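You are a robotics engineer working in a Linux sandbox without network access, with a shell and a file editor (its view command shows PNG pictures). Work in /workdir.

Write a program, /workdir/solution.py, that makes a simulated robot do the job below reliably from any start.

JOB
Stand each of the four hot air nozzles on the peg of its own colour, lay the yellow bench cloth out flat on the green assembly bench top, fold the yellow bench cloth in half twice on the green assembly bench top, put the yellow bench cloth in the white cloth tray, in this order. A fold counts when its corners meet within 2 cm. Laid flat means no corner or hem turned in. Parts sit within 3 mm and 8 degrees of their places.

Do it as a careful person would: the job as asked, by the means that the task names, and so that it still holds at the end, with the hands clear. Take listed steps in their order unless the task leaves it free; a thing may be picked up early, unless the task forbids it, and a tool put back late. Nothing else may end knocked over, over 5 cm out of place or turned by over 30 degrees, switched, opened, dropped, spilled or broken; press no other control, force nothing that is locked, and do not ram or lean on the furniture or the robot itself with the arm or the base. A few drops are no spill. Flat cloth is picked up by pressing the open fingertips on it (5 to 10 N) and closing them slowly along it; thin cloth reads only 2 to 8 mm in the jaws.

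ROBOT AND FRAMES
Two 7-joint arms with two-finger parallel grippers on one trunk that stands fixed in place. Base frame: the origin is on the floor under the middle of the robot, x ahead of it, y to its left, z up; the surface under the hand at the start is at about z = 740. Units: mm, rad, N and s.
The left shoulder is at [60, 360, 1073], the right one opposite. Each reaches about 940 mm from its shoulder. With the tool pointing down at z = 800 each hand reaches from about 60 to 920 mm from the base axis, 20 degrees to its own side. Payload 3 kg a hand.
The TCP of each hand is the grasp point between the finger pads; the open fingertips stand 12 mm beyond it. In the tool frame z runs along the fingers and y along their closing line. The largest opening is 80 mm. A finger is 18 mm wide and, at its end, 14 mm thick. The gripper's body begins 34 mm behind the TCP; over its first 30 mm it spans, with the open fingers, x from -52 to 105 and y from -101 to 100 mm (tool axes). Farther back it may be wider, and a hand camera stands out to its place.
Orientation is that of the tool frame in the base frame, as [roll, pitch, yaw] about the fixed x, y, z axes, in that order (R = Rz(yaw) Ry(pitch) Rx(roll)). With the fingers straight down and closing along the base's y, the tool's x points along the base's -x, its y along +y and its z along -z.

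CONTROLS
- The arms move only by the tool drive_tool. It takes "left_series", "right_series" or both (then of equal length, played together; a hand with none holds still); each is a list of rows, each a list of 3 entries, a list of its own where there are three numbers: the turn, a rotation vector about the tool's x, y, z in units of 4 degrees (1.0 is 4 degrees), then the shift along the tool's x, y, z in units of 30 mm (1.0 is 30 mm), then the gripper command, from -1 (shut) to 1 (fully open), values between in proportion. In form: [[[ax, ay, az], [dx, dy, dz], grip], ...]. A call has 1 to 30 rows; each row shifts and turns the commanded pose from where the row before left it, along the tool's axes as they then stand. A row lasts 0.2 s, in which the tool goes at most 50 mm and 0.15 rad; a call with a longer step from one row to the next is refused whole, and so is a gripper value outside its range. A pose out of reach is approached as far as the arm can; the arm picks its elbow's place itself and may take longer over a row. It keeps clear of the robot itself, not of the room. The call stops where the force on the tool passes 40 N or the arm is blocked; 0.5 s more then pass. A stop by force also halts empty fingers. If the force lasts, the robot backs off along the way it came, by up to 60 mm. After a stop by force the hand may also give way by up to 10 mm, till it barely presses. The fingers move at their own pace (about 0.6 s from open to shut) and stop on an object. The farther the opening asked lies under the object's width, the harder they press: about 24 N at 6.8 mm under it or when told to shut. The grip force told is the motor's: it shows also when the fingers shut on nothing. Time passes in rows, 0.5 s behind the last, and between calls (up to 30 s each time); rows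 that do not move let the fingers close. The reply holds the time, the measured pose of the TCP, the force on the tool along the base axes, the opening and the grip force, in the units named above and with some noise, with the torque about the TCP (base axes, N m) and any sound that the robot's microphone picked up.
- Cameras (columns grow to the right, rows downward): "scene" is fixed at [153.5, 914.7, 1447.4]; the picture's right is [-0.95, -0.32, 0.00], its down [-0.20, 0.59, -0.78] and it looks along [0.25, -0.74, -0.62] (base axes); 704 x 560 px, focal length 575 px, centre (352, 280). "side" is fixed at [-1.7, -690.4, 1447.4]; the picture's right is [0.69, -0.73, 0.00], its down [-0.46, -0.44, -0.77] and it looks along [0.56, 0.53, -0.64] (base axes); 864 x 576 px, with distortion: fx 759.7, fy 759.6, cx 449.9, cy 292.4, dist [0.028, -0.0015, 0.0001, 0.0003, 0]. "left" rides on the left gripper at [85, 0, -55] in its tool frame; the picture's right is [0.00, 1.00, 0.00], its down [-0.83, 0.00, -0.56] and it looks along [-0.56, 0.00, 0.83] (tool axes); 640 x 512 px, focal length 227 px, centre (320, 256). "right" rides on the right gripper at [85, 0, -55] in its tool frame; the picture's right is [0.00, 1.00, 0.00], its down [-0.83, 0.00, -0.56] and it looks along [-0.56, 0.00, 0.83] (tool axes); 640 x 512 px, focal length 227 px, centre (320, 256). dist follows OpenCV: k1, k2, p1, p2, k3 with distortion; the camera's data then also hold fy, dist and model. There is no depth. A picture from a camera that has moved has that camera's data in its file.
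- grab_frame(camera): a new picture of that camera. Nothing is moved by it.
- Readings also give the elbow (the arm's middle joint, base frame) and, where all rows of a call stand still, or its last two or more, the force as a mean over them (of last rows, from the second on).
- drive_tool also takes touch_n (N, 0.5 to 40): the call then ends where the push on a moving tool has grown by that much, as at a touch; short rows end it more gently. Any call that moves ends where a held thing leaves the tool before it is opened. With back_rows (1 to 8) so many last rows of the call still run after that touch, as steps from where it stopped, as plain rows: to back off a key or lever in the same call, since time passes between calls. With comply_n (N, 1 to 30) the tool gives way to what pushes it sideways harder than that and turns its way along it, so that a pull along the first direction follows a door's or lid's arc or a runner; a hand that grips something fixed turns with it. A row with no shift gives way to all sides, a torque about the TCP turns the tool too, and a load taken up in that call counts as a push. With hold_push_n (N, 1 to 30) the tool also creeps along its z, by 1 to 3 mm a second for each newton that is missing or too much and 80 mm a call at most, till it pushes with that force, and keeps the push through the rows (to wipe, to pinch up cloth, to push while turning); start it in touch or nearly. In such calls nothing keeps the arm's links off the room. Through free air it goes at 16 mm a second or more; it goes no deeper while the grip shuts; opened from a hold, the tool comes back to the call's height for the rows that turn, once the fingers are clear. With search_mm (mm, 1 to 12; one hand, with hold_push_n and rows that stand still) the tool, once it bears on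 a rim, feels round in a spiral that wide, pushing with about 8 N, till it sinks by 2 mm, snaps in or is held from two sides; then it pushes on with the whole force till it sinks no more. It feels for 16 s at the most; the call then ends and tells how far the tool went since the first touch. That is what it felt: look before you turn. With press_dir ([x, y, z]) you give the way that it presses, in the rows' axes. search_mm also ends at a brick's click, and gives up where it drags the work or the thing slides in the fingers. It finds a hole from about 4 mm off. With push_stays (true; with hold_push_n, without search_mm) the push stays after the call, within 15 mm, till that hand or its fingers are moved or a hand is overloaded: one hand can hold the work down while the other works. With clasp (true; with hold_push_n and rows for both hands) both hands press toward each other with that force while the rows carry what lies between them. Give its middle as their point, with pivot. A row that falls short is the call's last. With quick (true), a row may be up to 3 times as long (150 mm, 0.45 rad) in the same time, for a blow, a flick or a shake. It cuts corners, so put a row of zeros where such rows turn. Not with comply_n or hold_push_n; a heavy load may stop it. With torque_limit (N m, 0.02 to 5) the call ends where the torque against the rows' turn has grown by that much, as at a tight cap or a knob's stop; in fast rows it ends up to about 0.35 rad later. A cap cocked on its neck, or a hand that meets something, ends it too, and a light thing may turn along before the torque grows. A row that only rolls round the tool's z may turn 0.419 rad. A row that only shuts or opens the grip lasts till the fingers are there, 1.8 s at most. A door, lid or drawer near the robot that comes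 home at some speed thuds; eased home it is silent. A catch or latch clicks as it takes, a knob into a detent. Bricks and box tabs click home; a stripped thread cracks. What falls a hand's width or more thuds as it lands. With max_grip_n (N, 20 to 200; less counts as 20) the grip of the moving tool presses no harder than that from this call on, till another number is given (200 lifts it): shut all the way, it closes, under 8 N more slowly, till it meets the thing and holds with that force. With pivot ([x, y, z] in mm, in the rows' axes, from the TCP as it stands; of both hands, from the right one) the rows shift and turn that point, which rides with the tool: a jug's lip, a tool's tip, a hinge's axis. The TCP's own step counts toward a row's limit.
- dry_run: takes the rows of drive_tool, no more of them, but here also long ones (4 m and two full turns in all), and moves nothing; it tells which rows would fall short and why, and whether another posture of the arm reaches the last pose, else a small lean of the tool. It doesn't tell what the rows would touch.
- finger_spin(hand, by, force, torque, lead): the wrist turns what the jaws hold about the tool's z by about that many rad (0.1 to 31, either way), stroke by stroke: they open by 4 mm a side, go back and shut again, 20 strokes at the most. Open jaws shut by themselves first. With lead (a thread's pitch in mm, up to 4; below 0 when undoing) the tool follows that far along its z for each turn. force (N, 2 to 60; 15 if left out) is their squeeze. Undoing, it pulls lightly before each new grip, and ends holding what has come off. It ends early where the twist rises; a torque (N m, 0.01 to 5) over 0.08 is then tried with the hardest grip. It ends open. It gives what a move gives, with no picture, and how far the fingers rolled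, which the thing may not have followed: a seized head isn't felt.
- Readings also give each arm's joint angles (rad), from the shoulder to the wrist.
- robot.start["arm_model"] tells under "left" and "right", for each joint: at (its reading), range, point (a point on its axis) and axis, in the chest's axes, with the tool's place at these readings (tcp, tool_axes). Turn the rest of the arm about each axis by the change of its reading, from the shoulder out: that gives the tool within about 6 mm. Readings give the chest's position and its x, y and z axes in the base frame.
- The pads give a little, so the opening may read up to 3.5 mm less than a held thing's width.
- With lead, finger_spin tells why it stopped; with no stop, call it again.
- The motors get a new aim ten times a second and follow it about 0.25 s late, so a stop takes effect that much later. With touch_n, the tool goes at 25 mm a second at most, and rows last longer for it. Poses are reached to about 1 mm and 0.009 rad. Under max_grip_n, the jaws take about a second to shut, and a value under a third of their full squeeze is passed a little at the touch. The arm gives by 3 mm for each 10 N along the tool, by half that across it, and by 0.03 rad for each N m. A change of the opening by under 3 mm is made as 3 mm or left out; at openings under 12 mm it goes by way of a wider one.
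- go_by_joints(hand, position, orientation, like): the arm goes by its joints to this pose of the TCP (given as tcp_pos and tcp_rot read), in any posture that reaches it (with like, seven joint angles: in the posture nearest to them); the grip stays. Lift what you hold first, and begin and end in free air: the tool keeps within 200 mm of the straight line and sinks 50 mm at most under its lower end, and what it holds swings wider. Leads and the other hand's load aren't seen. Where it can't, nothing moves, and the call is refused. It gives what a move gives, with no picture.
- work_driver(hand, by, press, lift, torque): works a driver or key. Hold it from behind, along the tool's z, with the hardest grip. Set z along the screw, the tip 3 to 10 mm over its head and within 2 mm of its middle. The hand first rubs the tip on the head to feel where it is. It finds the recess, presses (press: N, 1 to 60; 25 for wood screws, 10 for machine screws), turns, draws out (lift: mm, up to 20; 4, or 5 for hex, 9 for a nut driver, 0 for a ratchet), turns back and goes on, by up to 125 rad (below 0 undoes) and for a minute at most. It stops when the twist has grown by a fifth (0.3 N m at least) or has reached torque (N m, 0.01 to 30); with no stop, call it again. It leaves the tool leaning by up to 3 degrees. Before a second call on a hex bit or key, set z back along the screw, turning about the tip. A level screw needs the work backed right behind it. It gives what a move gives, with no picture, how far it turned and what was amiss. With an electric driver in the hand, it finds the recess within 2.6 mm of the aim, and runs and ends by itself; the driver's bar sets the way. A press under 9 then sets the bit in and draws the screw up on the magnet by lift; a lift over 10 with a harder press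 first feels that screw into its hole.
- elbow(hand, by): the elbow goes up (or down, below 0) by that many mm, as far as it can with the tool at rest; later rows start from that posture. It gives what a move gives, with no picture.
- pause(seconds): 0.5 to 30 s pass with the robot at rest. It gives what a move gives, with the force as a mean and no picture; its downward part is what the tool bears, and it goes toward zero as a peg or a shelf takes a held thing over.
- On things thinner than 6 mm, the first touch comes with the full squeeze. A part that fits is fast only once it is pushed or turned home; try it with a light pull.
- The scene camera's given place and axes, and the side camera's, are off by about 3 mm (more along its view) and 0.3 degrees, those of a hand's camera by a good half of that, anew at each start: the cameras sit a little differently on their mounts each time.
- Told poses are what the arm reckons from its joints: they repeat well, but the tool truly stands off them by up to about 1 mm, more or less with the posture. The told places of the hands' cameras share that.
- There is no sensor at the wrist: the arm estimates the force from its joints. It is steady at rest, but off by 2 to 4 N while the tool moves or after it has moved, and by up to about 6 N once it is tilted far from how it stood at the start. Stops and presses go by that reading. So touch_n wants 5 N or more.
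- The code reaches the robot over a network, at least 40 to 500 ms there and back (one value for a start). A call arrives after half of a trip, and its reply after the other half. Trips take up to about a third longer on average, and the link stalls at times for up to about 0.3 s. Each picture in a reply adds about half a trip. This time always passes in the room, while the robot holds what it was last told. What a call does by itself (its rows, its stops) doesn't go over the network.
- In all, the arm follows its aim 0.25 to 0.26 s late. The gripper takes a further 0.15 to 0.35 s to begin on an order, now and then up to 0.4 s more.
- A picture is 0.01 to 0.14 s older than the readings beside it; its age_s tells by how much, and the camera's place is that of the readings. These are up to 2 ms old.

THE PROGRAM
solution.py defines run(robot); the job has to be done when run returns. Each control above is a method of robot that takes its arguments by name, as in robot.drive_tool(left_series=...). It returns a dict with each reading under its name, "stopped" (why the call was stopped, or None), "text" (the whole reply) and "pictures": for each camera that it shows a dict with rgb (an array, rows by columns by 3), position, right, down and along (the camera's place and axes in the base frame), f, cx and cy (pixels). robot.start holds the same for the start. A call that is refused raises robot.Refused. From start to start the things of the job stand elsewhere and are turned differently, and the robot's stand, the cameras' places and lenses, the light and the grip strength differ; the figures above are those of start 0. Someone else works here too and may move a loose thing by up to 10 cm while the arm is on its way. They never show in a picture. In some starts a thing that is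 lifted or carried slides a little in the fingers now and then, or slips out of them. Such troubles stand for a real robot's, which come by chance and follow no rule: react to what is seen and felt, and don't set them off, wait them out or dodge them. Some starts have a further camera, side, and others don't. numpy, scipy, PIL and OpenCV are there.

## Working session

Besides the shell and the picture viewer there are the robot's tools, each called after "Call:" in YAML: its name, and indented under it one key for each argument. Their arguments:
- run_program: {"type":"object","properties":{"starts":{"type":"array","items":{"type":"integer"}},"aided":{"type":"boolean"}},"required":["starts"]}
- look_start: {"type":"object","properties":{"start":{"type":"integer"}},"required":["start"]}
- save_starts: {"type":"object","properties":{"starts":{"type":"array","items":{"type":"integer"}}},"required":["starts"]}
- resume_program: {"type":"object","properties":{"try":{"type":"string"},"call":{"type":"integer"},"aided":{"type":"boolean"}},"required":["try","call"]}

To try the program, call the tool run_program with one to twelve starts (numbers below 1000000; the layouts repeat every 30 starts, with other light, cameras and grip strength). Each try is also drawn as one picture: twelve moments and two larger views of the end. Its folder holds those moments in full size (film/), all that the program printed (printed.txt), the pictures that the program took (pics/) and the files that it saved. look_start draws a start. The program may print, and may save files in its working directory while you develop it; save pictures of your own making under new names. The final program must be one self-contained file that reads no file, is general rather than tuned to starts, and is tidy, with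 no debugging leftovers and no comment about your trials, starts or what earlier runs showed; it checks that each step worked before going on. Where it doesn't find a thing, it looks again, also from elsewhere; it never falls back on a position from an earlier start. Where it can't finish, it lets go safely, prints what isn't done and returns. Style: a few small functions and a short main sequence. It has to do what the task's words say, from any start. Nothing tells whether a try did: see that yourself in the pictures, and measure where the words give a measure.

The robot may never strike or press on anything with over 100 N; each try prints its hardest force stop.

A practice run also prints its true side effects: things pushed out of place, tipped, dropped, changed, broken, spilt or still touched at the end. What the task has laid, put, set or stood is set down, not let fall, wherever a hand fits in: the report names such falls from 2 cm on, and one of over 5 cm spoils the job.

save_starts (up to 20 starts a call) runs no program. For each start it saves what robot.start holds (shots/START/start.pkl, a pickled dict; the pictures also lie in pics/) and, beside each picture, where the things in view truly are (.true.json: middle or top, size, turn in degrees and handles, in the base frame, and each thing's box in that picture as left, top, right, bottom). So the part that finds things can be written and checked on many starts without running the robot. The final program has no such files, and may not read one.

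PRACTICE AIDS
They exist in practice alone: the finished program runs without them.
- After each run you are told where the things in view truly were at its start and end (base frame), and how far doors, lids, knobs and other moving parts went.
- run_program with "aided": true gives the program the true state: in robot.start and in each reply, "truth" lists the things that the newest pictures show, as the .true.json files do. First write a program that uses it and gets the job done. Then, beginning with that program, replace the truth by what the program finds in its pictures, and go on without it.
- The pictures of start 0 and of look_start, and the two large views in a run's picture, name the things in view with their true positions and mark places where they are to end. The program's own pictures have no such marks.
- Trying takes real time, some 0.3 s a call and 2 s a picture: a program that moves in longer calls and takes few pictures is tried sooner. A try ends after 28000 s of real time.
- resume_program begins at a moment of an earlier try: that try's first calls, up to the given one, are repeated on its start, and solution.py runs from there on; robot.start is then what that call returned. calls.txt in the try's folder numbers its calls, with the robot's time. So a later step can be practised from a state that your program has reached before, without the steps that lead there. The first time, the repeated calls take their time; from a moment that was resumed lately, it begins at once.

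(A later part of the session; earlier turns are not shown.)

```bash
cd /workdir && wc -l src/[a-f]_*.py && cat runs/146_start43/log.txt | head -150
```

```text
  280 src/a_rig.py
  222 src/b_noz_see.py
  169 src/c_noz_do.py
  153 src/d_cloth_see.py
  469 src/e_cloth_do.py
   28 src/f_main.py
 1321 total
[   3] #1 t=3.0 drive  |l [520.1, 300.2, 1060.0] F[-0.1, 1.4, 0.5] o79.9 q[0.1, 0.0, -0.0, 2.0, 0.0, 1.5, 0.1] 
[   4] #2 t=4.8 drive  |r [559.3, -329.3, 900.4] F[-0.9, -1.0, 0.0] o79.9 q[-0.0, 0.1, 0.1, 2.4, -0.0, 0.6, 0.1] 
[   6] #3 pic right
   > find_rack = (Rack(538.4, -397.3, 0.2), View)
[   9] #4 t=8.1 drive  |r [503.6, -375.8, 879.8] F[-0.1, 0.5, -0.4] o79.9 q[-0.0, 0.1, -0.0, 2.6, 0.0, 0.5, 1.0] 
[  10] #5 pic right
[  14] #6 t=12.1 drive  |r [494.6, -409.5, 879.9] F[-0.2, 0.2, 0.7] o79.9 q[-0.1, 0.0, 0.0, 2.6, 0.0, 0.5, -0.7] 
[  15] #7 pic right
[  19] #8 t=16.1 drive  |r [529.3, -418.2, 879.5] F[-1.5, -0.3, 0.2] o79.9 q[-0.2, 0.1, 0.1, 2.5, -0.0, 0.5, -2.2] 
[  21] #9 pic right
STEP rack_nozzles t=16.1 #9
[  25] #10 t=20.9 drive  |r [557.8, -397.1, 899.7] F[-1.1, -1.7, -0.4] o79.9 q[-0.0, 0.1, -0.1, 2.4, 0.0, 0.6, -0.1] 
[  26] #11 pic right
   > find_rack = (Rack(539.6, -400.0, 0.1), View)
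[  30] #12 t=25.1 drive  |r [447.9, -467.5, 928.5] F[0.2, 0.5, -0.1] o79.9 q[-0.1, -0.2, -0.2, 2.7, 0.0, 0.6, -1.9] 
[  31] #13 pic right
[  34] #14 t=28.9 drive  |r [518.0, -396.9, 938.9] F[-1.7, -0.8, 0.7] o79.9 q[0.1, -0.0, -0.2, 2.5, -0.0, 0.8, -3.2] 
[  36] #15 pic right
   > find_nozzle blue = Nozzle(blue, [368.1, -487.5, 755.0], [-0.98, -0.11, -0.18])
   > find_nozzle green = Nozzle(green, [429.7, -315.6, 747.1], [0.0, 0.0, 1.0])
   > find_nozzle yellow = Nozzle(yellow, [426.4, -367.1, 746.2], [0.0, 0.0, 1.0])
   > find_nozzle red = Nozzle(red, [372.7, -298.9, 753.3], [-0.94, 0.32, -0.05])
   > best_grasp = Pose([429.7, -315.6, 763.0], 90, 0.0, 0.0, 40, 45.0)
[  44] #16 t=34.9 drive  |r [428.8, -315.3, 843.3] F[0.5, -1.7, 0.9] o79.9 q[0.2, 0.0, -0.1, 2.8, 0.0, 0.3, -2.9] 
[  45] #17 pic right
[  48] #18 t=38.5 drive  |r [429.2, -314.8, 843.6] F[0.5, -1.2, 1.0] o79.9 q[0.2, 0.0, -0.1, 2.8, 0.0, 0.3, -1.5] 
[  50] #19 pic right
   > look_closely = Nozzle(green, [429.4, -315.0, 747.0], [0.0, 0.0, 1.0])
   > best_grasp = Pose([429.4, -315.0, 763.0], 90, 0.0, 0.0, 40, 45.0)
[  53] #20 t=41.7 drive  |r [429.0, -314.3, 802.5] F[-1.2, -0.6, 1.0] o40.0 q[0.2, 0.2, -0.0, 2.8, 0.1, 0.2, -1.5] 
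[  56] #21 t=44.4 drive  |r [429.4, -314.3, 761.4] F[0.0, -1.3, 1.2] o40.0 q[0.1, 0.3, -0.0, 2.8, 0.1, 0.1, -1.5] 
[  57] #22 t=46.1 drive  |r [429.3, -314.3, 761.4] F[0.0, -1.1, 1.2] o25.1 q[0.1, 0.3, -0.0, 2.8, 0.1, 0.1, -1.5] 
[  59] #23 t=47.9 drive LEFT-TOOL row 6 ( |r [428.8, -314.1, 832.3] F[-0.7, -1.0, -1.1] o0.0 q[0.2, 0.0, -0.0, 2.8, 0.0, 0.3, -1.5] 
[  62] #24 t=50.4 drive  |r [428.5, -314.2, 864.6] F[-0.3, -0.9, -1.7] o40.0 q[0.2, -0.1, -0.0, 2.8, 0.0, 0.4, -1.5] 
   > put_aside = None
[  64] #25 t=53.9 drive  |r [559.3, -400.8, 899.5] F[-2.0, -0.5, -0.3] o79.9 q[0.1, 0.1, -0.2, 2.4, 0.0, 0.6, -0.1] 
[  66] #26 pic right
   > find_rack = (Rack(539.5, -399.9, 0.1), View)
[  70] #27 t=58.1 drive  |r [448.8, -467.7, 929.5] F[-0.2, -0.1, -0.2] o79.9 q[-0.0, -0.2, -0.3, 2.7, -0.0, 0.6, -1.9] 
[  71] #28 pic right
[  74] #29 t=62.0 drive  |r [519.0, -397.5, 939.2] F[-1.6, -1.6, -0.4] o79.9 q[0.2, -0.0, -0.3, 2.5, -0.0, 0.8, -3.2] 
[  75] #30 pic right
   > find_nozzle blue = Nozzle(blue, [368.1, -487.4, 754.9], [-0.98, -0.14, -0.16])
   > find_nozzle green = Nozzle(green, [430.9, -317.6, 746.7], [0.0, 0.0, 1.0])
   > find_nozzle yellow = Nozzle(yellow, [426.7, -367.4, 746.8], [0.0, 0.0, 1.0])
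   > find_nozzle red = Nozzle(red, [373.7, -299.0, 754.5], [-0.96, 0.27, 0.0])
   > best_grasp = Pose([430.9, -317.6, 763.0], 90, 0.0, 0.0, 40, 45.0)
[  82] #31 t=67.1 drive  |r [430.2, -318.1, 844.6] F[-1.0, -1.7, 0.2] o79.9 q[0.3, 0.0, -0.2, 2.8, 0.0, 0.3, -2.9] 
[  83] #32 pic right
[  87] #33 t=70.8 drive  |r [431.1, -318.0, 844.6] F[-0.6, -1.3, 0.4] o79.9 q[0.3, 0.0, -0.1, 2.8, 0.0, 0.3, -1.5] 
[  88] #34 pic right
   > look_closely = Nozzle(green, [430.6, -317.1, 746.4], [0.0, 0.0, 1.0])
   > best_grasp = Pose([430.6, -317.1, 763.0], 90, 0.0, 0.0, 40, 45.0)
[  91] #35 t=74.1 drive  |r [430.3, -317.7, 803.6] F[-0.2, -1.0, 1.3] o39.9 q[0.2, 0.2, -0.1, 2.8, 0.1, 0.2, -1.5] 
[  94] #36 t=76.8 drive  |r [430.7, -317.1, 762.4] F[-0.4, -1.1, -0.4] o39.9 q[0.2, 0.3, -0.0, 2.8, 0.2, 0.1, -1.6] 
[  96] #37 t=78.4 drive  |r [430.6, -317.0, 762.4] F[0.5, -0.7, 0.2] o24.8 q[0.2, 0.3, -0.0, 2.8, 0.2, 0.1, -1.6] 
[ 100] #38 t=80.5 drive  |r [429.9, -317.3, 844.2] F[-0.4, -0.6, -0.8] o24.8 q[0.2, 0.0, -0.1, 2.8, 0.0, 0.3, -1.5] 
[ 104] #39 t=82.2 drive  |r [539.3, -422.9, 844.6] F[-1.4, -0.7, 0.1] o24.8 q[0.1, 0.2, -0.3, 2.5, 0.1, 0.5, -1.8] 
[ 105] #40 pic right
[ 108] #41 t=84.2 drive  |r [539.8, -422.6, 798.2] F[0.8, -0.3, 0.7] o24.8 q[0.1, 0.4, -0.2, 2.4, 0.2, 0.4, -1.9] 
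[ 111] #42 t=86.2 drive TOUCH row 6 ( |r [539.6, -422.5, 784.3] F[-0.6, 0.0, 0.6] o24.8 q[0.1, 0.4, -0.2, 2.4, 0.2, 0.3, -1.9] 
   > lower_until_touch = 11.3
[ 116] #43 t=89.0 drive SANK row 2 ( |r [539.3, -421.5, 774.3] F[-1.2, -0.6, 1.9] o24.8 q[0.1, 0.4, -0.2, 2.4, 0.2, 0.3, -1.9] {'the right tool went since the first touch': [-0.3, 0.1, -9.0]}
[ 119] #44 t=91.7 drive  |r [539.2, -421.9, 864.5] F[0.4, -1.1, 0.0] o37.8 q[0.1, 0.2, -0.2, 2.5, 0.1, 0.5, -1.8] 
[ 123] #45 t=95.0 drive  |r [559.0, -400.4, 899.7] F[-0.1, -1.8, -1.0] o79.5 q[0.3, 0.1, -0.4, 2.4, 0.1, 0.6, -0.1] 
[ 124] #46 pic right
   > find_rack = (Rack(539.5, -400.1, -0.0), View)
[ 127] #47 t=99.2 drive  |r [448.3, -467.1, 928.4] F[0.0, 0.5, 0.9] o79.5 q[0.3, -0.2, -0.6, 2.7, -0.1, 0.6, -1.8] 
[ 129] #48 t=101.2 go_by  |r [449.0, -467.9, 930.3] F[-1.6, -0.2, 0.5] o79.5 q[-0.3, -0.2, 0.0, 2.7, 0.1, 0.7, -1.9] 
[ 130] #49 pic right
[ 134] #50 t=105.0 drive  |r [518.0, -397.1, 939.7] F[-1.8, -1.9, -0.2] o79.5 q[-0.1, -0.0, 0.0, 2.5, -0.0, 0.8, -3.2] 
[ 135] #51 pic right
   > find_nozzle blue = Nozzle(blue, [368.1, -487.3, 755.0], [-0.98, -0.13, -0.17])
   > find_nozzle green = Nozzle(green, [540.0, -422.8, 761.1], [0.0, 0.0, 1.0])
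   > find_nozzle yellow = Nozzle(yellow, [427.6, -368.2, 747.4], [0.0, 0.0, 1.0])
   > find_nozzle red = Nozzle(red, [373.8, -298.3, 754.4], [-0.98, 0.2, 0.0])
   > best_grasp = Pose([427.6, -368.2, 763.0], 10, 0.0, 0.0, 40, 45.0)
[ 143] #52 t=111.8 drive  |r [427.1, -368.0, 844.6] F[0.3, -1.5, 0.6] o79.5 q[-0.1, -0.0, 0.1, 2.8, 0.0, 0.3, -1.6] 
[ 146] #53 pic right
[ 149] #54 t=115.5 drive  |r [427.4, -368.0, 845.1] F[0.4, -0.9, 0.7] o79.5 q[-0.1, -0.0, 0.1, 2.8, -0.0, 0.3, -0.2] 
[ 151] #55 pic right
   > look_closely = Nozzle(yellow, [428.1, -367.4, 746.6], [0.0, 0.0, 1.0])
   > best_grasp = Pose([428.1, -367.4, 763.0], 10, 0.0, 0.0, 40, 45.0)
[ 154] #56 t=118.5 drive  |r [427.7, -367.3, 804.4] F[-0.5, -1.0, 0.0] o39.5 q[-0.1, 0.1, 0.1, 2.8, -0.1, 0.2, -0.1] 
[ 157] #57 t=121.2 drive  |r [428.3, -367.6, 762.4] F[-1.0, -0.5, 1.7] o39.5 q[-0.1, 0.3, 0.0, 2.8, -0.1, 0.1, -0.1] 
[ 159] #58 t=122.9 drive  |r [428.2, -367.5, 762.4] F[-0.7, -0.8, 1.8] o25.3 q[-0.1, 0.3, 0.0, 2.8, -0.1, 0.1, -0.1] 
[ 162] #59 t=125.0 drive  |r [427.7, -366.8, 844.8] F[-1.0, -1.7, -1.0] o15.7 q[-0.1, -0.0, 0.1, 2.8, -0.0, 0.3, -0.2] {'heard': 'thud'}
[ 164] #60 t=125.7 drive LEFT-TOOL row 1 ( |r [427.7, -366.9, 845.9] F[-0.4, -1.2, -1.1] o0.0 q[-0.1, -0.0, 0.1, 2.8, -0.0, 0.3, -0.2] 
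[ 167] #61 t=128.8 drive  |r [687.9, -286.8, 799.4] F[-1.6, -0.5, 0.9] o0.0 q[-0.2, 0.7, 0.3, 1.9, -0.3, 0.6, -1.3] 
[ 171] #62 t=131.6 drive  |r [688.0, -286.8, 754.0] F[0.1, -0.5, 2.0] o0.0 q[-0.1, 0.8, 0.3, 1.8, -0.3, 0.6, -1.2] 
[ 174] #63 t=134.5 drive  |r [688.1, -286.6, 864.5] F[-0.2, 0.3, 0.1] o40.0 q[-0.2, 0.6, 0.3, 1.9, -0.3, 0.7, -1.3] 
   > put_aside = None
[ 178] #64 t=137.8 drive  |r [560.1, -400.4, 899.8] F[1.0, 0.0, -0.7] o79.9 q[-0.2, 0.1, 0.1, 2.4, -0.0, 0.6, -0.1] 
[ 179] #65 pic right
   > find_rack = (Rack(539.6, -400.3, 0.0), View)
[ 183] #66 t=142.0 drive  |r [448.4, -467.2, 929.1] F[0.4, 0.6, -0.3] o79.9 q[-0.2, -0.2, -0.0, 2.7, 0.1, 0.6, -1.9] 
[ 185] #67 pic right
[ 188] #68 t=145.8 drive  |r [518.7, -397.3, 939.1] F[-1.4, -1.5, 0.3] o79.9 q[-0.1, -0.0, -0.0, 2.5, -0.0, 0.8, -3.2] 
[ 189] #69 pic right
   > find_nozzle blue = Nozzle(blue, [368.2, -487.5, 755.0], [-0.98, -0.11, -0.16])
   > find_nozzle green = Nozzle(green, [539.9, -422.9, 760.7], [0.0, 0.0, 1.0])
   > find_nozzle yellow = Nozzle(yellow, [427.1, -366.9, 746.9], [0.0, 0.0, 1.0])
   > find_nozzle red = Nozzle(red, [372.8, -298.0, 753.2], [-0.97, 0.24, -0.0])
   > best_grasp = Pose([427.1, -366.9, 763.0], 10, 0.0, 0.0, 40, 45.0)
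[ 200] #70 t=153.8 drive  |r [427.1, -367.1, 844.8] F[0.4, -0.7, 0.9] o79.9 q[-0.1, -0.0, 0.0, 2.8, -0.0, 0.3, -1.6] 
[ 202] #71 pic right
[ 205] #72 t=157.4 drive  |r [427.2, -367.0, 844.9] F[0.1, -0.6, 0.5] o79.9 q[-0.1, -0.0, 0.1, 2.8, -0.0, 0.3, -0.2] 
[ 206] #73 pic right
   > look_closely = Nozzle(yellow, [427.5, -366.9, 746.7], [0.0, 0.0, 1.0])
   > best_grasp = Pose([427.5, -366.9, 763.0], 10, 0.0, 0.0, 40, 45.0)
[ 209] #74 t=160.5 drive  |r [427.4, -366.6, 803.7] F[-0.8, 0.2, 1.4] o39.9 q[-0.1, 0.2, 0.0, 2.8, -0.0, 0.2, -0.2] 
[ 212] #75 t=163.2 drive  |r [427.8, -367.0, 762.2] F[-1.0, 0.1, 1.2] o39.9 q[-0.0, 0.3, 0.0, 2.8, -0.1, 0.1, -0.1] 
[ 214] #76 t=164.8 drive  |r [427.8, -367.0, 762.1] F[-0.6, 0.1, 1.1] o25.1 q[-0.0, 0.3, 0.0, 2.8, -0.1, 0.1, -0.1] 
[ 218] #77 t=166.9 drive  |r [427.0, -367.1, 844.4] F[-0.2, -1.2, -1.2] o25.1 q[-0.1, -0.0, 0.1, 2.8, -0.0, 0.3, -0.2] 
[ 224] #78 t=170.0 drive  |r [540.1, -377.9, 844.4] F[-2.4, -0.9, -0.9] o25.1 q[-0.2, 0.2, 0.2, 2.5, -0.1, 0.4, -1.5] 
[ 225] #79 pic right
[ 228] #80 t=172.0 drive  |r [540.3, -379.0, 797.7] F[-0.7, -0.8, 1.0] o25.1 q[-0.2, 0.4, 0.2, 2.4, -0.2, 0.3, -1.5] 
[ 232] #81 t=174.1 drive TOUCH row 6 ( |r [539.4, -377.9, 783.1] F[0.4, -0.9, 0.6] o24.9 q[-0.2, 0.4, 0.1, 2.4, -0.2, 0.3, -1.5] 
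   > lower_until_touch = 10.1
[ 238] #82 t=177.2 drive SANK row 2 ( |r [539.0, -376.3, 773.4] F[-0.9, -1.7, 1.8] o24.8 q[-0.2, 0.4, 0.1, 2.4, -0.2, 0.3, -1.5] {'the right tool went since the first touch': [-0.5, 1.6, -9.5]}
[ 241] #83 t=179.9 drive  |r [539.0, -376.2, 863.9] F[-0.1, -0.3, 0.1] o37.8 q[-0.3, 0.2, 0.2, 2.5, -0.1, 0.5, -1.5] 
[ 243] #84 t=183.2 drive  |r [559.9, -400.3, 898.9] F[-1.2, -0.6, -0.6] o79.8 q[-0.1, 0.1, 0.0, 2.4, -0.0, 0.6, -0.1] 
[ 245] #85 pic right
   > find_rack = (Rack(539.7, -400.2, 0.1), View)
[ 248] #86 t=187.4 drive  |r [448.9, -467.6, 929.1] F[0.1, -0.8, 0.3] o79.8 q[-0.2, -0.2, -0.1, 2.7, 0.1, 0.6, -1.9] 
[ 249] #87 pic right
[ 251] #88 t=191.3 drive  |r [518.4, -397.5, 939.0] F[-1.3, -1.6, -1.0] o79.8 q[-0.0, -0.0, -0.1, 2.5, -0.0, 0.8, -3.2] 
[ 252] #89 pic right
   > find_nozzle blue = Nozzle(blue, [368.2, -487.6, 755.2], [-0.98, -0.12, -0.18])
   > find_nozzle green = Nozzle(green, [540.1, -423.1, 761.1], [0.0, 0.0, 1.0])
   > find_nozzle yellow = Nozzle(yellow, [540.3, -378.5, 761.6], [0.0, 0.0, 1.0])
   > find_nozzle red = Nozzle(red, [372.9, -297.5, 752.7], [-0.98, 0.18, -0.0])
   > best_grasp = Pose([358.1, -294.7, 758.0], -10.5, 0.0, 0.0, 40, 45.0)
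[ 260] #90 t=198.9 drive  |r [358.7, -295.0, 843.8] F[-0.7, 0.0, 0.6] o79.8 q[-0.0, -0.2, 0.3, 3.0, 0.2, 0.3, -1.1] 
[ 262] #91 pic right
[ 265] #92 t=202.6 drive  |r [358.8, -294.7, 844.0] F[-0.6, -1.4, -0.5] o79.8 q[-0.2, -0.2, 0.6, 3.0, 0.3, 0.3, 0.2] 
[ 266] #93 pic right
   > look_closely = Nozzle(red, [374.3, -299.4, 752.5], [-0.94, 0.34, -0.09])
   > best_grasp = Pose([360.2, -294.3, 758.0], -19.9, 0.0, 0.0, 40, 45.0)
[ 269] #94 t=205.6 drive  |r [360.7, -294.1, 800.6] F[-0.4, -0.3, 0.5] o39.8 q[-0.4, 0.1, 0.5, 3.0, -0.4, 0.1, 0.8] 
[ 271] #95 t=208.2 drive  |r [360.8, -294.5, 757.2] F[-0.8, -0.7, 2.1] o39.8 q[0.1, 0.3, -0.1, 2.9, -0.8, -0.0, 1.2] 
[ 273] #96 t=209.9 drive  |r [360.8, -294.4, 757.3] F[-0.6, -0.5, 2.1] o24.6 q[0.1, 0.3, -0.1, 2.9, -0.8, -0.0, 1.2] 
[ 276] #97 t=212.1 drive  |r [360.6, -294.6, 844.5] F[-2.3, -1.3, -0.8] o24.6 q[-0.4, -0.2, 0.7, 3.0, 0.4, 0.3, 0.3] 
[ 280] #98 t=214.3 drive LEFT-TOOL row 8 ( |r [517.5, -291.3, 844.0] F[-1.4, 0.0, -0.6] o0.0 q[-0.6, 0.3, 0.7, 2.5, -0.4, 0.5, -0.2] 
[ 282] #99 t=217.0 drive  |r [517.1, -291.4, 864.9] F[0.4, -0.2, 0.4] o40.0 q[-0.6, 0.2, 0.7, 2.5, -0.3, 0.5, -0.2] {'heard': 'thud, thud'}
   > put_aside = None
[ 284] #100 t=218.9 drive  |r [559.0, -400.4, 900.4] F[-0.8, 0.3, -0.8] o79.9 q[-0.7, 0.2, 0.6, 2.4, -0.2, 0.6, 0.0] 
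[ 286] #101 t=221.1 go_by  |r [559.5, -400.5, 900.0] F[-1.4, -0.4, 0.5] o79.9 q[-0.0, 0.1, -0.1, 2.4, 0.0, 0.6, -0.1] 
[ 288] #102 pic right
   > find_rack = (Rack(539.7, -400.2, 0.0), View)
```

```bash
cd /workdir && cat src/c_noz_do.py src/f_main.py
```

```text
# ---------------------------------------------------------------- putting the nozzles on their pegs

CARRY_Z = 845.0
GRIP_HEIGHT = 15.0


def obstacles(site, nozzles):
    """Balls (x, y, z, radius) that stand for the rack, the panel's edge and the nozzles."""
    balls = [(*site.rack.point(x, y, RACK_Z - 7), 7) for x in (-23, 15) for y in range(-81, 82, 9)]
    balls += [(*site.panel.point(x, y, PANEL_Z - 4), 4) for x in (-145, 37) for y in range(-96, 97, 8)]
    balls += [(*site.panel.point(x, y, PANEL_Z - 4), 4) for x in range(-145, 38, 8) for y in (-96, 96)]
    balls += [(*nozzle.point(height), radius) for nozzle in nozzles for height, radius in ((8, 15), (24, 9), (37, 7))]
    return vec(*balls)


def clearance(pose, balls):
    """The least gap between the hand (fingertips, fingers, body, block, camera) and the balls."""
    half = pose.jaw / 2
    low = vec([-10, half, -10], [-12, half, -36], [-22, 0, -130], [-53, 0, -90], [70, 0, -90])
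    high = vec([10, half + 15, 12], [12, half + 27, -10], [22, 101, -34], [-22, 20, -45], [115, 18, -46])
    local = (balls[:, :3] - pose.p) @ pose.axes
    local[:, 1] = abs(local[:, 1])
    outside = np.maximum(np.maximum(low[:, None] - local, local - high[:, None]), 0)
    return float((np.linalg.norm(outside, axis=-1) - balls[:, 3]).min())


def best_grasp(nozzle, site, balls):
    """The grasp with the most room, on the collar unless a lying nozzle is too crowded there."""
    floor = float(site.floor(nozzle.point(8)))
    if nozzle.standing:
        place = at_height(nozzle.base, max(nozzle.base[2] - 2, floor) + GRIP_HEIGHT)
        choices = [Pose(place, yaw, jaw=40) for yaw in range(0, 180, 10)]
        return max(choices, key=lambda pose: min(clearance(pose, balls), 12) - abs(pose.yaw - 90) / 100)
    yaws = [yaw for yaw in bearing(nozzle.axis) + vec(-180, 0, 180, 360) if -80 < yaw < 180]
    tube_jaw = max(2 * TUBE_RADIUS[nozzle.colour] + 10, 16)
    by_collar = [Pose(at_height(nozzle.point(GRIP_HEIGHT), floor + 18), yaw, jaw=jaw) for yaw in yaws for jaw in (40, 34)]
    by_tube = [Pose(at_height(nozzle.point(39), floor + 14.5), yaw, jaw=tube_jaw) for yaw in yaws]
    grasp = max(by_collar, key=lambda pose: min(clearance(pose, balls), 2))
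    fallback = max(by_tube, key=lambda pose: clearance(pose, balls))
    return fallback if clearance(grasp, balls) < min(-3, clearance(fallback, balls)) else grasp


def look_closely(rig, nozzle, yaw, site):
    """The nozzle as seen from nearby, from two sides; None if it is no longer there."""
    views = []
    for turn in (yaw + 80 if yaw < 110 else yaw - 80, yaw):
        rig.go("right", eased(Pose(at_height(nozzle.point(15), CARRY_Z), turn)))
        views.append(rig.look("right"))
    seen, _ = fit_nozzle(views, nozzle.colour, nozzle.point(8), site)
    skin, frame = nozzle_skin(seen.colour), Rotation.align_vectors(seen.axis, UP)[0].as_matrix()
    there = nozzle_match(views[-1:], seen.colour, skin, seen.base[None], frame[None])[0] > 40
    peg_only = length(seen.point(8) - site.rack.peg(seen.colour)) < 24 and is_bare(views, site.rack, seen.colour)
    return seen if there and not peg_only else None


def shut(rig, hand):
    """Shuts the fingers where they are and returns the width that they hold."""
    closed = rig.aim[hand].but(jaw=0)
    rig.go(hand, closed, closed)
    return rig.opening(hand)


def carry(rig, *poses, **options):
    """Moves the right hand with what it holds, and tells if that has shifted in the fingers or left them."""
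    width = rig.opening("right")
    rig.go("right", *(pose.but(jaw=0) for pose in poses), **options)
    if abs(rig.opening("right") - width) > 2:
        raise Slipped


def pick(rig, grasp):
    """Takes a nozzle and lifts it."""
    above = eased(grasp.at_height(CARRY_Z))
    rig.go("right", above, above.towards(grasp, 0.5).but(step=25))
    rig.go("right", grasp.but(step=5), touch_n=8)
    least = 22 if grasp.jaw > 30 else 2
    if rig.measured("right").p[2] > grasp.p[2] + 3 or not least < shut(rig, "right") < 29:
        let_go(rig, grasp.jaw)
        raise Slipped
    carry(rig, above.towards(grasp, 0.7).but(step=10), above.but(step=25))


def let_go(rig, jaw=40):
    """Opens the right hand and takes it up out of the way."""
    pose = rig.aim["right"].but(jaw=jaw)
    rig.go("right", pose, pose, pose.backed(25, step=12), eased(Pose(at_height(pose.p, CARRY_Z + 20), pose.yaw, jaw=jaw)))


def free_place(site, balls):
    """A place on the bench beyond the panel with room to lean the hand both ways."""
    places = [Pose(site.panel.point(150, y, BENCH_Z + 18), 90, jaw=0) for y in (10, -30, 60, 110)]
    return max(places, key=lambda pose: min(20, *(clearance(pose.but(tilt=tilt), balls) for tilt in (-50, 0, 35))))


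def lower_until_touch(rig, pose, start=20):
    """Comes down on to the pose from above; returns how far above it the held thing touched."""
    carry(rig, pose.moved(start * UP, step=25))
    carry(rig, pose.but(step=4), touch_n=7)
    return rig.measured("right").p[2] - pose.p[2]


def put_aside(rig, place):
    """Sets whatever the right hand still holds down at the free place."""
    if 2 < rig.opening("right") < 30 and rig.aim["right"].jaw == 0:
        rig.go("right", eased(rig.aim["right"].at_height(CARRY_Z + 25, step=20)), place.at_height(CARRY_Z + 25))
        rig.go("right", place.at_height(BENCH_Z + 60))
        rig.go("right", place.at_height(BENCH_Z + 14, step=5), touch_n=7)
    let_go(rig)


def stand_up(rig, nozzle, grasp, site, place):
    """Lays the held nozzle down, takes it again leaning over its tip, and turns it on to its collar."""
    tip_ahead = nozzle.axis @ heading(grasp.yaw) > 0
    over_tip, over_collar = (-50, 35) if tip_ahead else (33, -52)
    shift = (nozzle.point(GRIP_HEIGHT) - grasp.p) @ heading(grasp.yaw) * heading(place.yaw)
    carry(rig, place.at_height(CARRY_Z))
    lower_until_touch(rig, place.at_height(BENCH_Z + grasp.p[2] - site.floor(nozzle.point(8))))
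    loose = place.moved(shift, jaw=38)
    rig.go("right", rig.aim["right"].but(jaw=38), loose.but(step=8), loose.but(tilt=over_tip))
    if shut(rig, "right") > 22:
        turned = place.but(tilt=over_collar)
        carry(rig, rig.aim["right"].moved(25 * UP, step=15), turned.moved(25 * UP))
        lower_until_touch(rig, turned.at_height(BENCH_Z + 16), 14)
    let_go(rig, 46)


def put_on_peg(rig, colour, rack):
    """Slides the held nozzle on to its peg, feeling for the peg if the rim lands on it."""
    over = Pose(at_height(rack.peg(colour), CARRY_Z), rack.turn + 90)
    carry(rig, over)
    view = rig.look("right")
    pegs = view.on_level(blobs(view, colour, PEG_Z - 6, 200, 520), PEG_Z - 6)
    pegs = [peg for peg in pegs if length((peg - over.p)[:2]) < 12]
    if not pegs:
        raise Slipped
    seat = over.but(p=at_height(pegs[0], RACK_Z + GRIP_HEIGHT))
    if 6 < lower_until_touch(rig, seat.moved(-2 * UP), 26) < 22:
        carry(rig, rig.aim["right"], rig.aim["right"], hold_push_n=10, search_mm=5)
    if rig.measured("right").p[2] > seat.p[2] + 6:
        raise Slipped
    let_go(rig, 38)


def rack_nozzles(rig, site):
    """Puts nozzles on their pegs, the standing ones first, until all four are seen seated."""
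    for _ in range(20):
        site, nozzles = survey(rig, site)
        loose = [nozzle for nozzle in nozzles if not site.rack.carries(nozzle)]
        if not loose and len(nozzles) < len(TUBE_RADIUS):
            raise Trouble("a nozzle was not found")
        if not loose:
            return site
        nozzle = max(loose, key=lambda nozzle: (nozzle.standing, nozzle.base[0]))
        balls = obstacles(site, [other for other in nozzles if other is not nozzle])
        nozzle = look_closely(rig, nozzle, best_grasp(nozzle, site, balls).yaw, site)
        if nozzle is None or site.rack.carries(nozzle):
            continue
        grasp, place = best_grasp(nozzle, site, balls), free_place(site, balls)
        try:
            pick(rig, grasp)
            if nozzle.standing:
                put_on_peg(rig, nozzle.colour, site.rack)
            else:
                stand_up(rig, nozzle, grasp, site, place)
        except Slipped:
            put_aside(rig, place)
    raise Trouble("not all nozzles could be put on their pegs")


# ---------------------------------------------------------------- the job

def withdraw(rig):
    """Sets down anything still held, and takes the open hands up and aside."""
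    for hand in HANDS:
        pose = rig.aim[hand] = rig.measured(hand)
        if rig.holds(hand):
            rig.go(hand, eased(Pose(at_height(pose.p, TOUCH_Z + 8), pose.yaw, jaw=0, step=10), hand), touch_n=7)
            release(rig, [hand])
        rig.go(hand, eased(Pose(at_height(rig.aim[hand].p, 980), pose.yaw), hand))


def run(robot):
    rig = Rig(robot)
    undone = ["standing the nozzles on their pegs", "folding the cloth and putting it in the tray"]
    try:
        rig.go("left", Pose(vec(520, 300, 1060), 0, -25))
        site = rack_nozzles(rig, find_site(rig))
        undone.pop(0)
        put_cloth_away(rig, site)
        undone = ["the last check of the nozzles"]
        rack_nozzles(rig, site)
        print("The job is done.")
    except (Trouble, robot.Refused) as trouble:
        print(f"Not done: {'; '.join(undone)} ({trouble}).")
    withdraw(rig)
```

```bash
cd /workdir && sed -n 150,200p runs/146_start43/log.txt | cut -c1-200; ls runs/146_start43; cat runs/146_start43/printed.txt | tail -5
```

```text
   > find_rack = (Rack(539.7, -400.2, 0.0), View)
[ 291] #103 t=225.3 drive  |r [448.0, -467.8, 929.7] F[0.3, 0.4, -0.4] o79.9 q[-0.1, -0.2, -0.2, 2.7, 0.0, 0.6, -1.9] 
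[ 292] #104 pic right
[ 295] #105 t=229.2 drive  |r [518.1, -396.5, 939.9] F[-2.1, -1.1, -0.1] o79.9 q[0.1, -0.0, -0.2, 2.5, -0.0, 0.8, -3.2] 
[ 297] #106 pic right
   > find_nozzle blue = Nozzle(blue, [368.2, -487.1, 755.0], [-0.98, -0.12, -0.18])
   > find_nozzle green = Nozzle(green, [540.0, -423.2, 761.3], [0.0, 0.0, 1.0])
   > find_nozzle yellow = Nozzle(yellow, [540.0, -378.2, 761.4], [0.0, 0.0, 1.0])
   > find_nozzle red = None
[ 304] #107 t=234.8 drive  |r [618.0, -436.6, 960.7] F[-0.6, -1.3, -0.1] o79.9 q[0.1, 0.2, -0.2, 2.1, 0.1, 0.9, -2.3] 
[ 306] #108 pic right
   > find_nozzle blue = Nozzle(blue, [367.9, -487.5, 754.9], [-0.98, -0.11, -0.16])
   > find_nozzle green = Nozzle(green, [540.1, -422.9, 760.7], [0.0, 0.0, 1.0])
   > find_nozzle yellow = Nozzle(yellow, [539.7, -378.1, 761.3], [0.0, 0.0, 1.0])
   > find_nozzle red = None
[ 312] #109 t=241.4 drive  |r [408.3, -398.1, 959.6] F[-0.7, -1.0, 0.2] o79.9 q[-0.0, -0.5, -0.1, 2.9, -0.0, 0.7, -0.1] 
[ 313] #110 pic right
   > find_nozzle blue = Nozzle(blue, [367.3, -488.6, 753.3], [-1.0, -0.04, -0.03])
   > find_nozzle green = Nozzle(green, [540.0, -423.0, 761.1], [0.0, 0.0, 1.0])
   > find_nozzle yellow = Nozzle(yellow, [539.8, -378.6, 761.8], [0.0, 0.0, 1.0])
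   > find_nozzle red = None
[ 321] #111 t=247.8 drive  |r [478.1, -337.6, 980.0] F[-1.1, -1.0, -0.5] o79.9 q[-0.2, -0.3, 0.3, 2.6, 0.0, 0.8, 1.3] 
[ 322] #112 pic right
   > find_nozzle blue = Nozzle(blue, [369.0, -488.4, 756.2], [-0.98, -0.07, -0.2])
   > find_nozzle green = Nozzle(green, [540.4, -423.4, 760.7], [0.0, 0.0, 1.0])
   > find_nozzle yellow = Nozzle(yellow, [540.1, -378.8, 761.7], [0.0, 0.0, 1.0])
   > find_nozzle red = None
[ 330] #113 t=255.0 drive  |r [538.9, -456.7, 1059.8] F[-2.0, 0.1, 0.5] o79.9 q[-0.0, -0.2, -0.2, 2.3, 0.0, 1.0, -1.3] 
[ 331] #114 pic right
   > find_nozzle blue = Nozzle(blue, [368.9, -488.2, 755.0], [-0.98, -0.08, -0.19])
   > find_nozzle green = Nozzle(green, [540.6, -423.4, 760.8], [0.0, 0.0, 1.0])
   > find_nozzle yellow = Nozzle(yellow, [540.6, -378.7, 761.8], [0.0, 0.0, 1.0])
   > find_nozzle red = None
   > best_grasp = Pose([354.2, -489.3, 758.0], 4.5, 0.0, 0.0, 40, 45.0)
[ 339] #115 t=261.3 drive  |r [353.0, -488.9, 844.9] F[-0.2, -1.0, 0.8] o79.9 q[-0.1, -0.1, -0.4, 3.0, -0.1, 0.3, -1.8] 
[ 341] #116 pic right
[ 343] #117 t=265.0 drive  |r [354.0, -488.8, 844.9] F[-1.0, -0.2, 1.1] o79.9 q[-0.3, -0.1, -0.2, 3.0, -0.1, 0.3, -0.4] 
[ 344] #118 pic right
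   > look_closely = Nozzle(blue, [368.5, -487.2, 754.9], [-0.98, -0.13, -0.16])
   > best_grasp = Pose([353.9, -489.1, 758.0], 7.3, 0.0, 0.0, 40, 45.0)
[ 348] #119 t=267.6 drive  |r [353.3, -489.0, 801.7] F[-1.1, -0.4, 0.9] o39.9 q[-0.2, 0.1, -0.1, 2.9, 0.1, 0.1, -0.6] 
[ 351] #120 t=270.3 drive  |r [353.4, -488.5, 758.4] F[-1.2, -0.9, 0.4] o39.9 q[-0.4, 0.3, 0.0, 2.9, 0.2, -0.0, -0.7] 
[ 353] #121 t=272.0 drive  |r [353.5, -488.6, 758.3] F[-1.5, -1.4, 0.1] o24.8 q[-0.4, 0.3, 0.0, 2.9, 0.2, -0.0, -0.7] 
[ 358] #122 t=274.1 drive  |r [353.7, -489.0, 844.7] F[-1.2, -1.0, -0.7] o24.8 q[-0.2, -0.1, -0.2, 3.0, -0.1, 0.3, -0.5] 
[ 366] #123 t=277.3 drive  |r [687.6, -285.6, 845.9] F[-1.6, -1.0, -0.2] o24.8 q[0.0, 0.6, 0.1, 1.9, -0.1, 0.7, -1.4] 
[ 369] #124 t=278.8 drive  |r [688.2, -286.6, 779.0] F[-0.6, -1.5, 0.5] o24.8 q[0.0, 0.7, 0.1, 1.9, -0.1, 0.6, -1.4] 
[ 372] #125 t=280.7 drive  |r [688.0, -286.5, 758.5] F[-0.1, -0.3, 0.6] o24.8 q[0.0, 0.7, 0.1, 1.8, -0.1, 0.6, -1.4] 
   > lower_until_touch = 0.5
[ 376] #126 t=283.9 drive  |r [688.0, -285.4, 758.2] F[-0.9, -1.2, 0.5] o37.8 q[-0.5, 0.9, 0.6, 1.8, 0.2, 0.6, -1.9] 
[ 379] #127 t=286.4 drive  |r [688.1, -286.4, 758.0] F[-1.5, -0.7, 0.8] o24.9 q[-0.5, 0.9, 0.6, 1.8, 0.2, 0.6, -1.9] 
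[ 386] #128 t=290.0 drive  |r [687.4, -286.5, 783.3] F[-0.4, -0.4, -0.3] o24.9 q[0.6, 0.9, -0.3, 1.6, -0.7, 1.1, -0.8] 
calls.txt
film
film.png
log.txt
pics
printed.txt
solution.py
Not done: standing the nozzles on their pegs; folding the cloth and putting it in the tray (a nozzle was not found).
```

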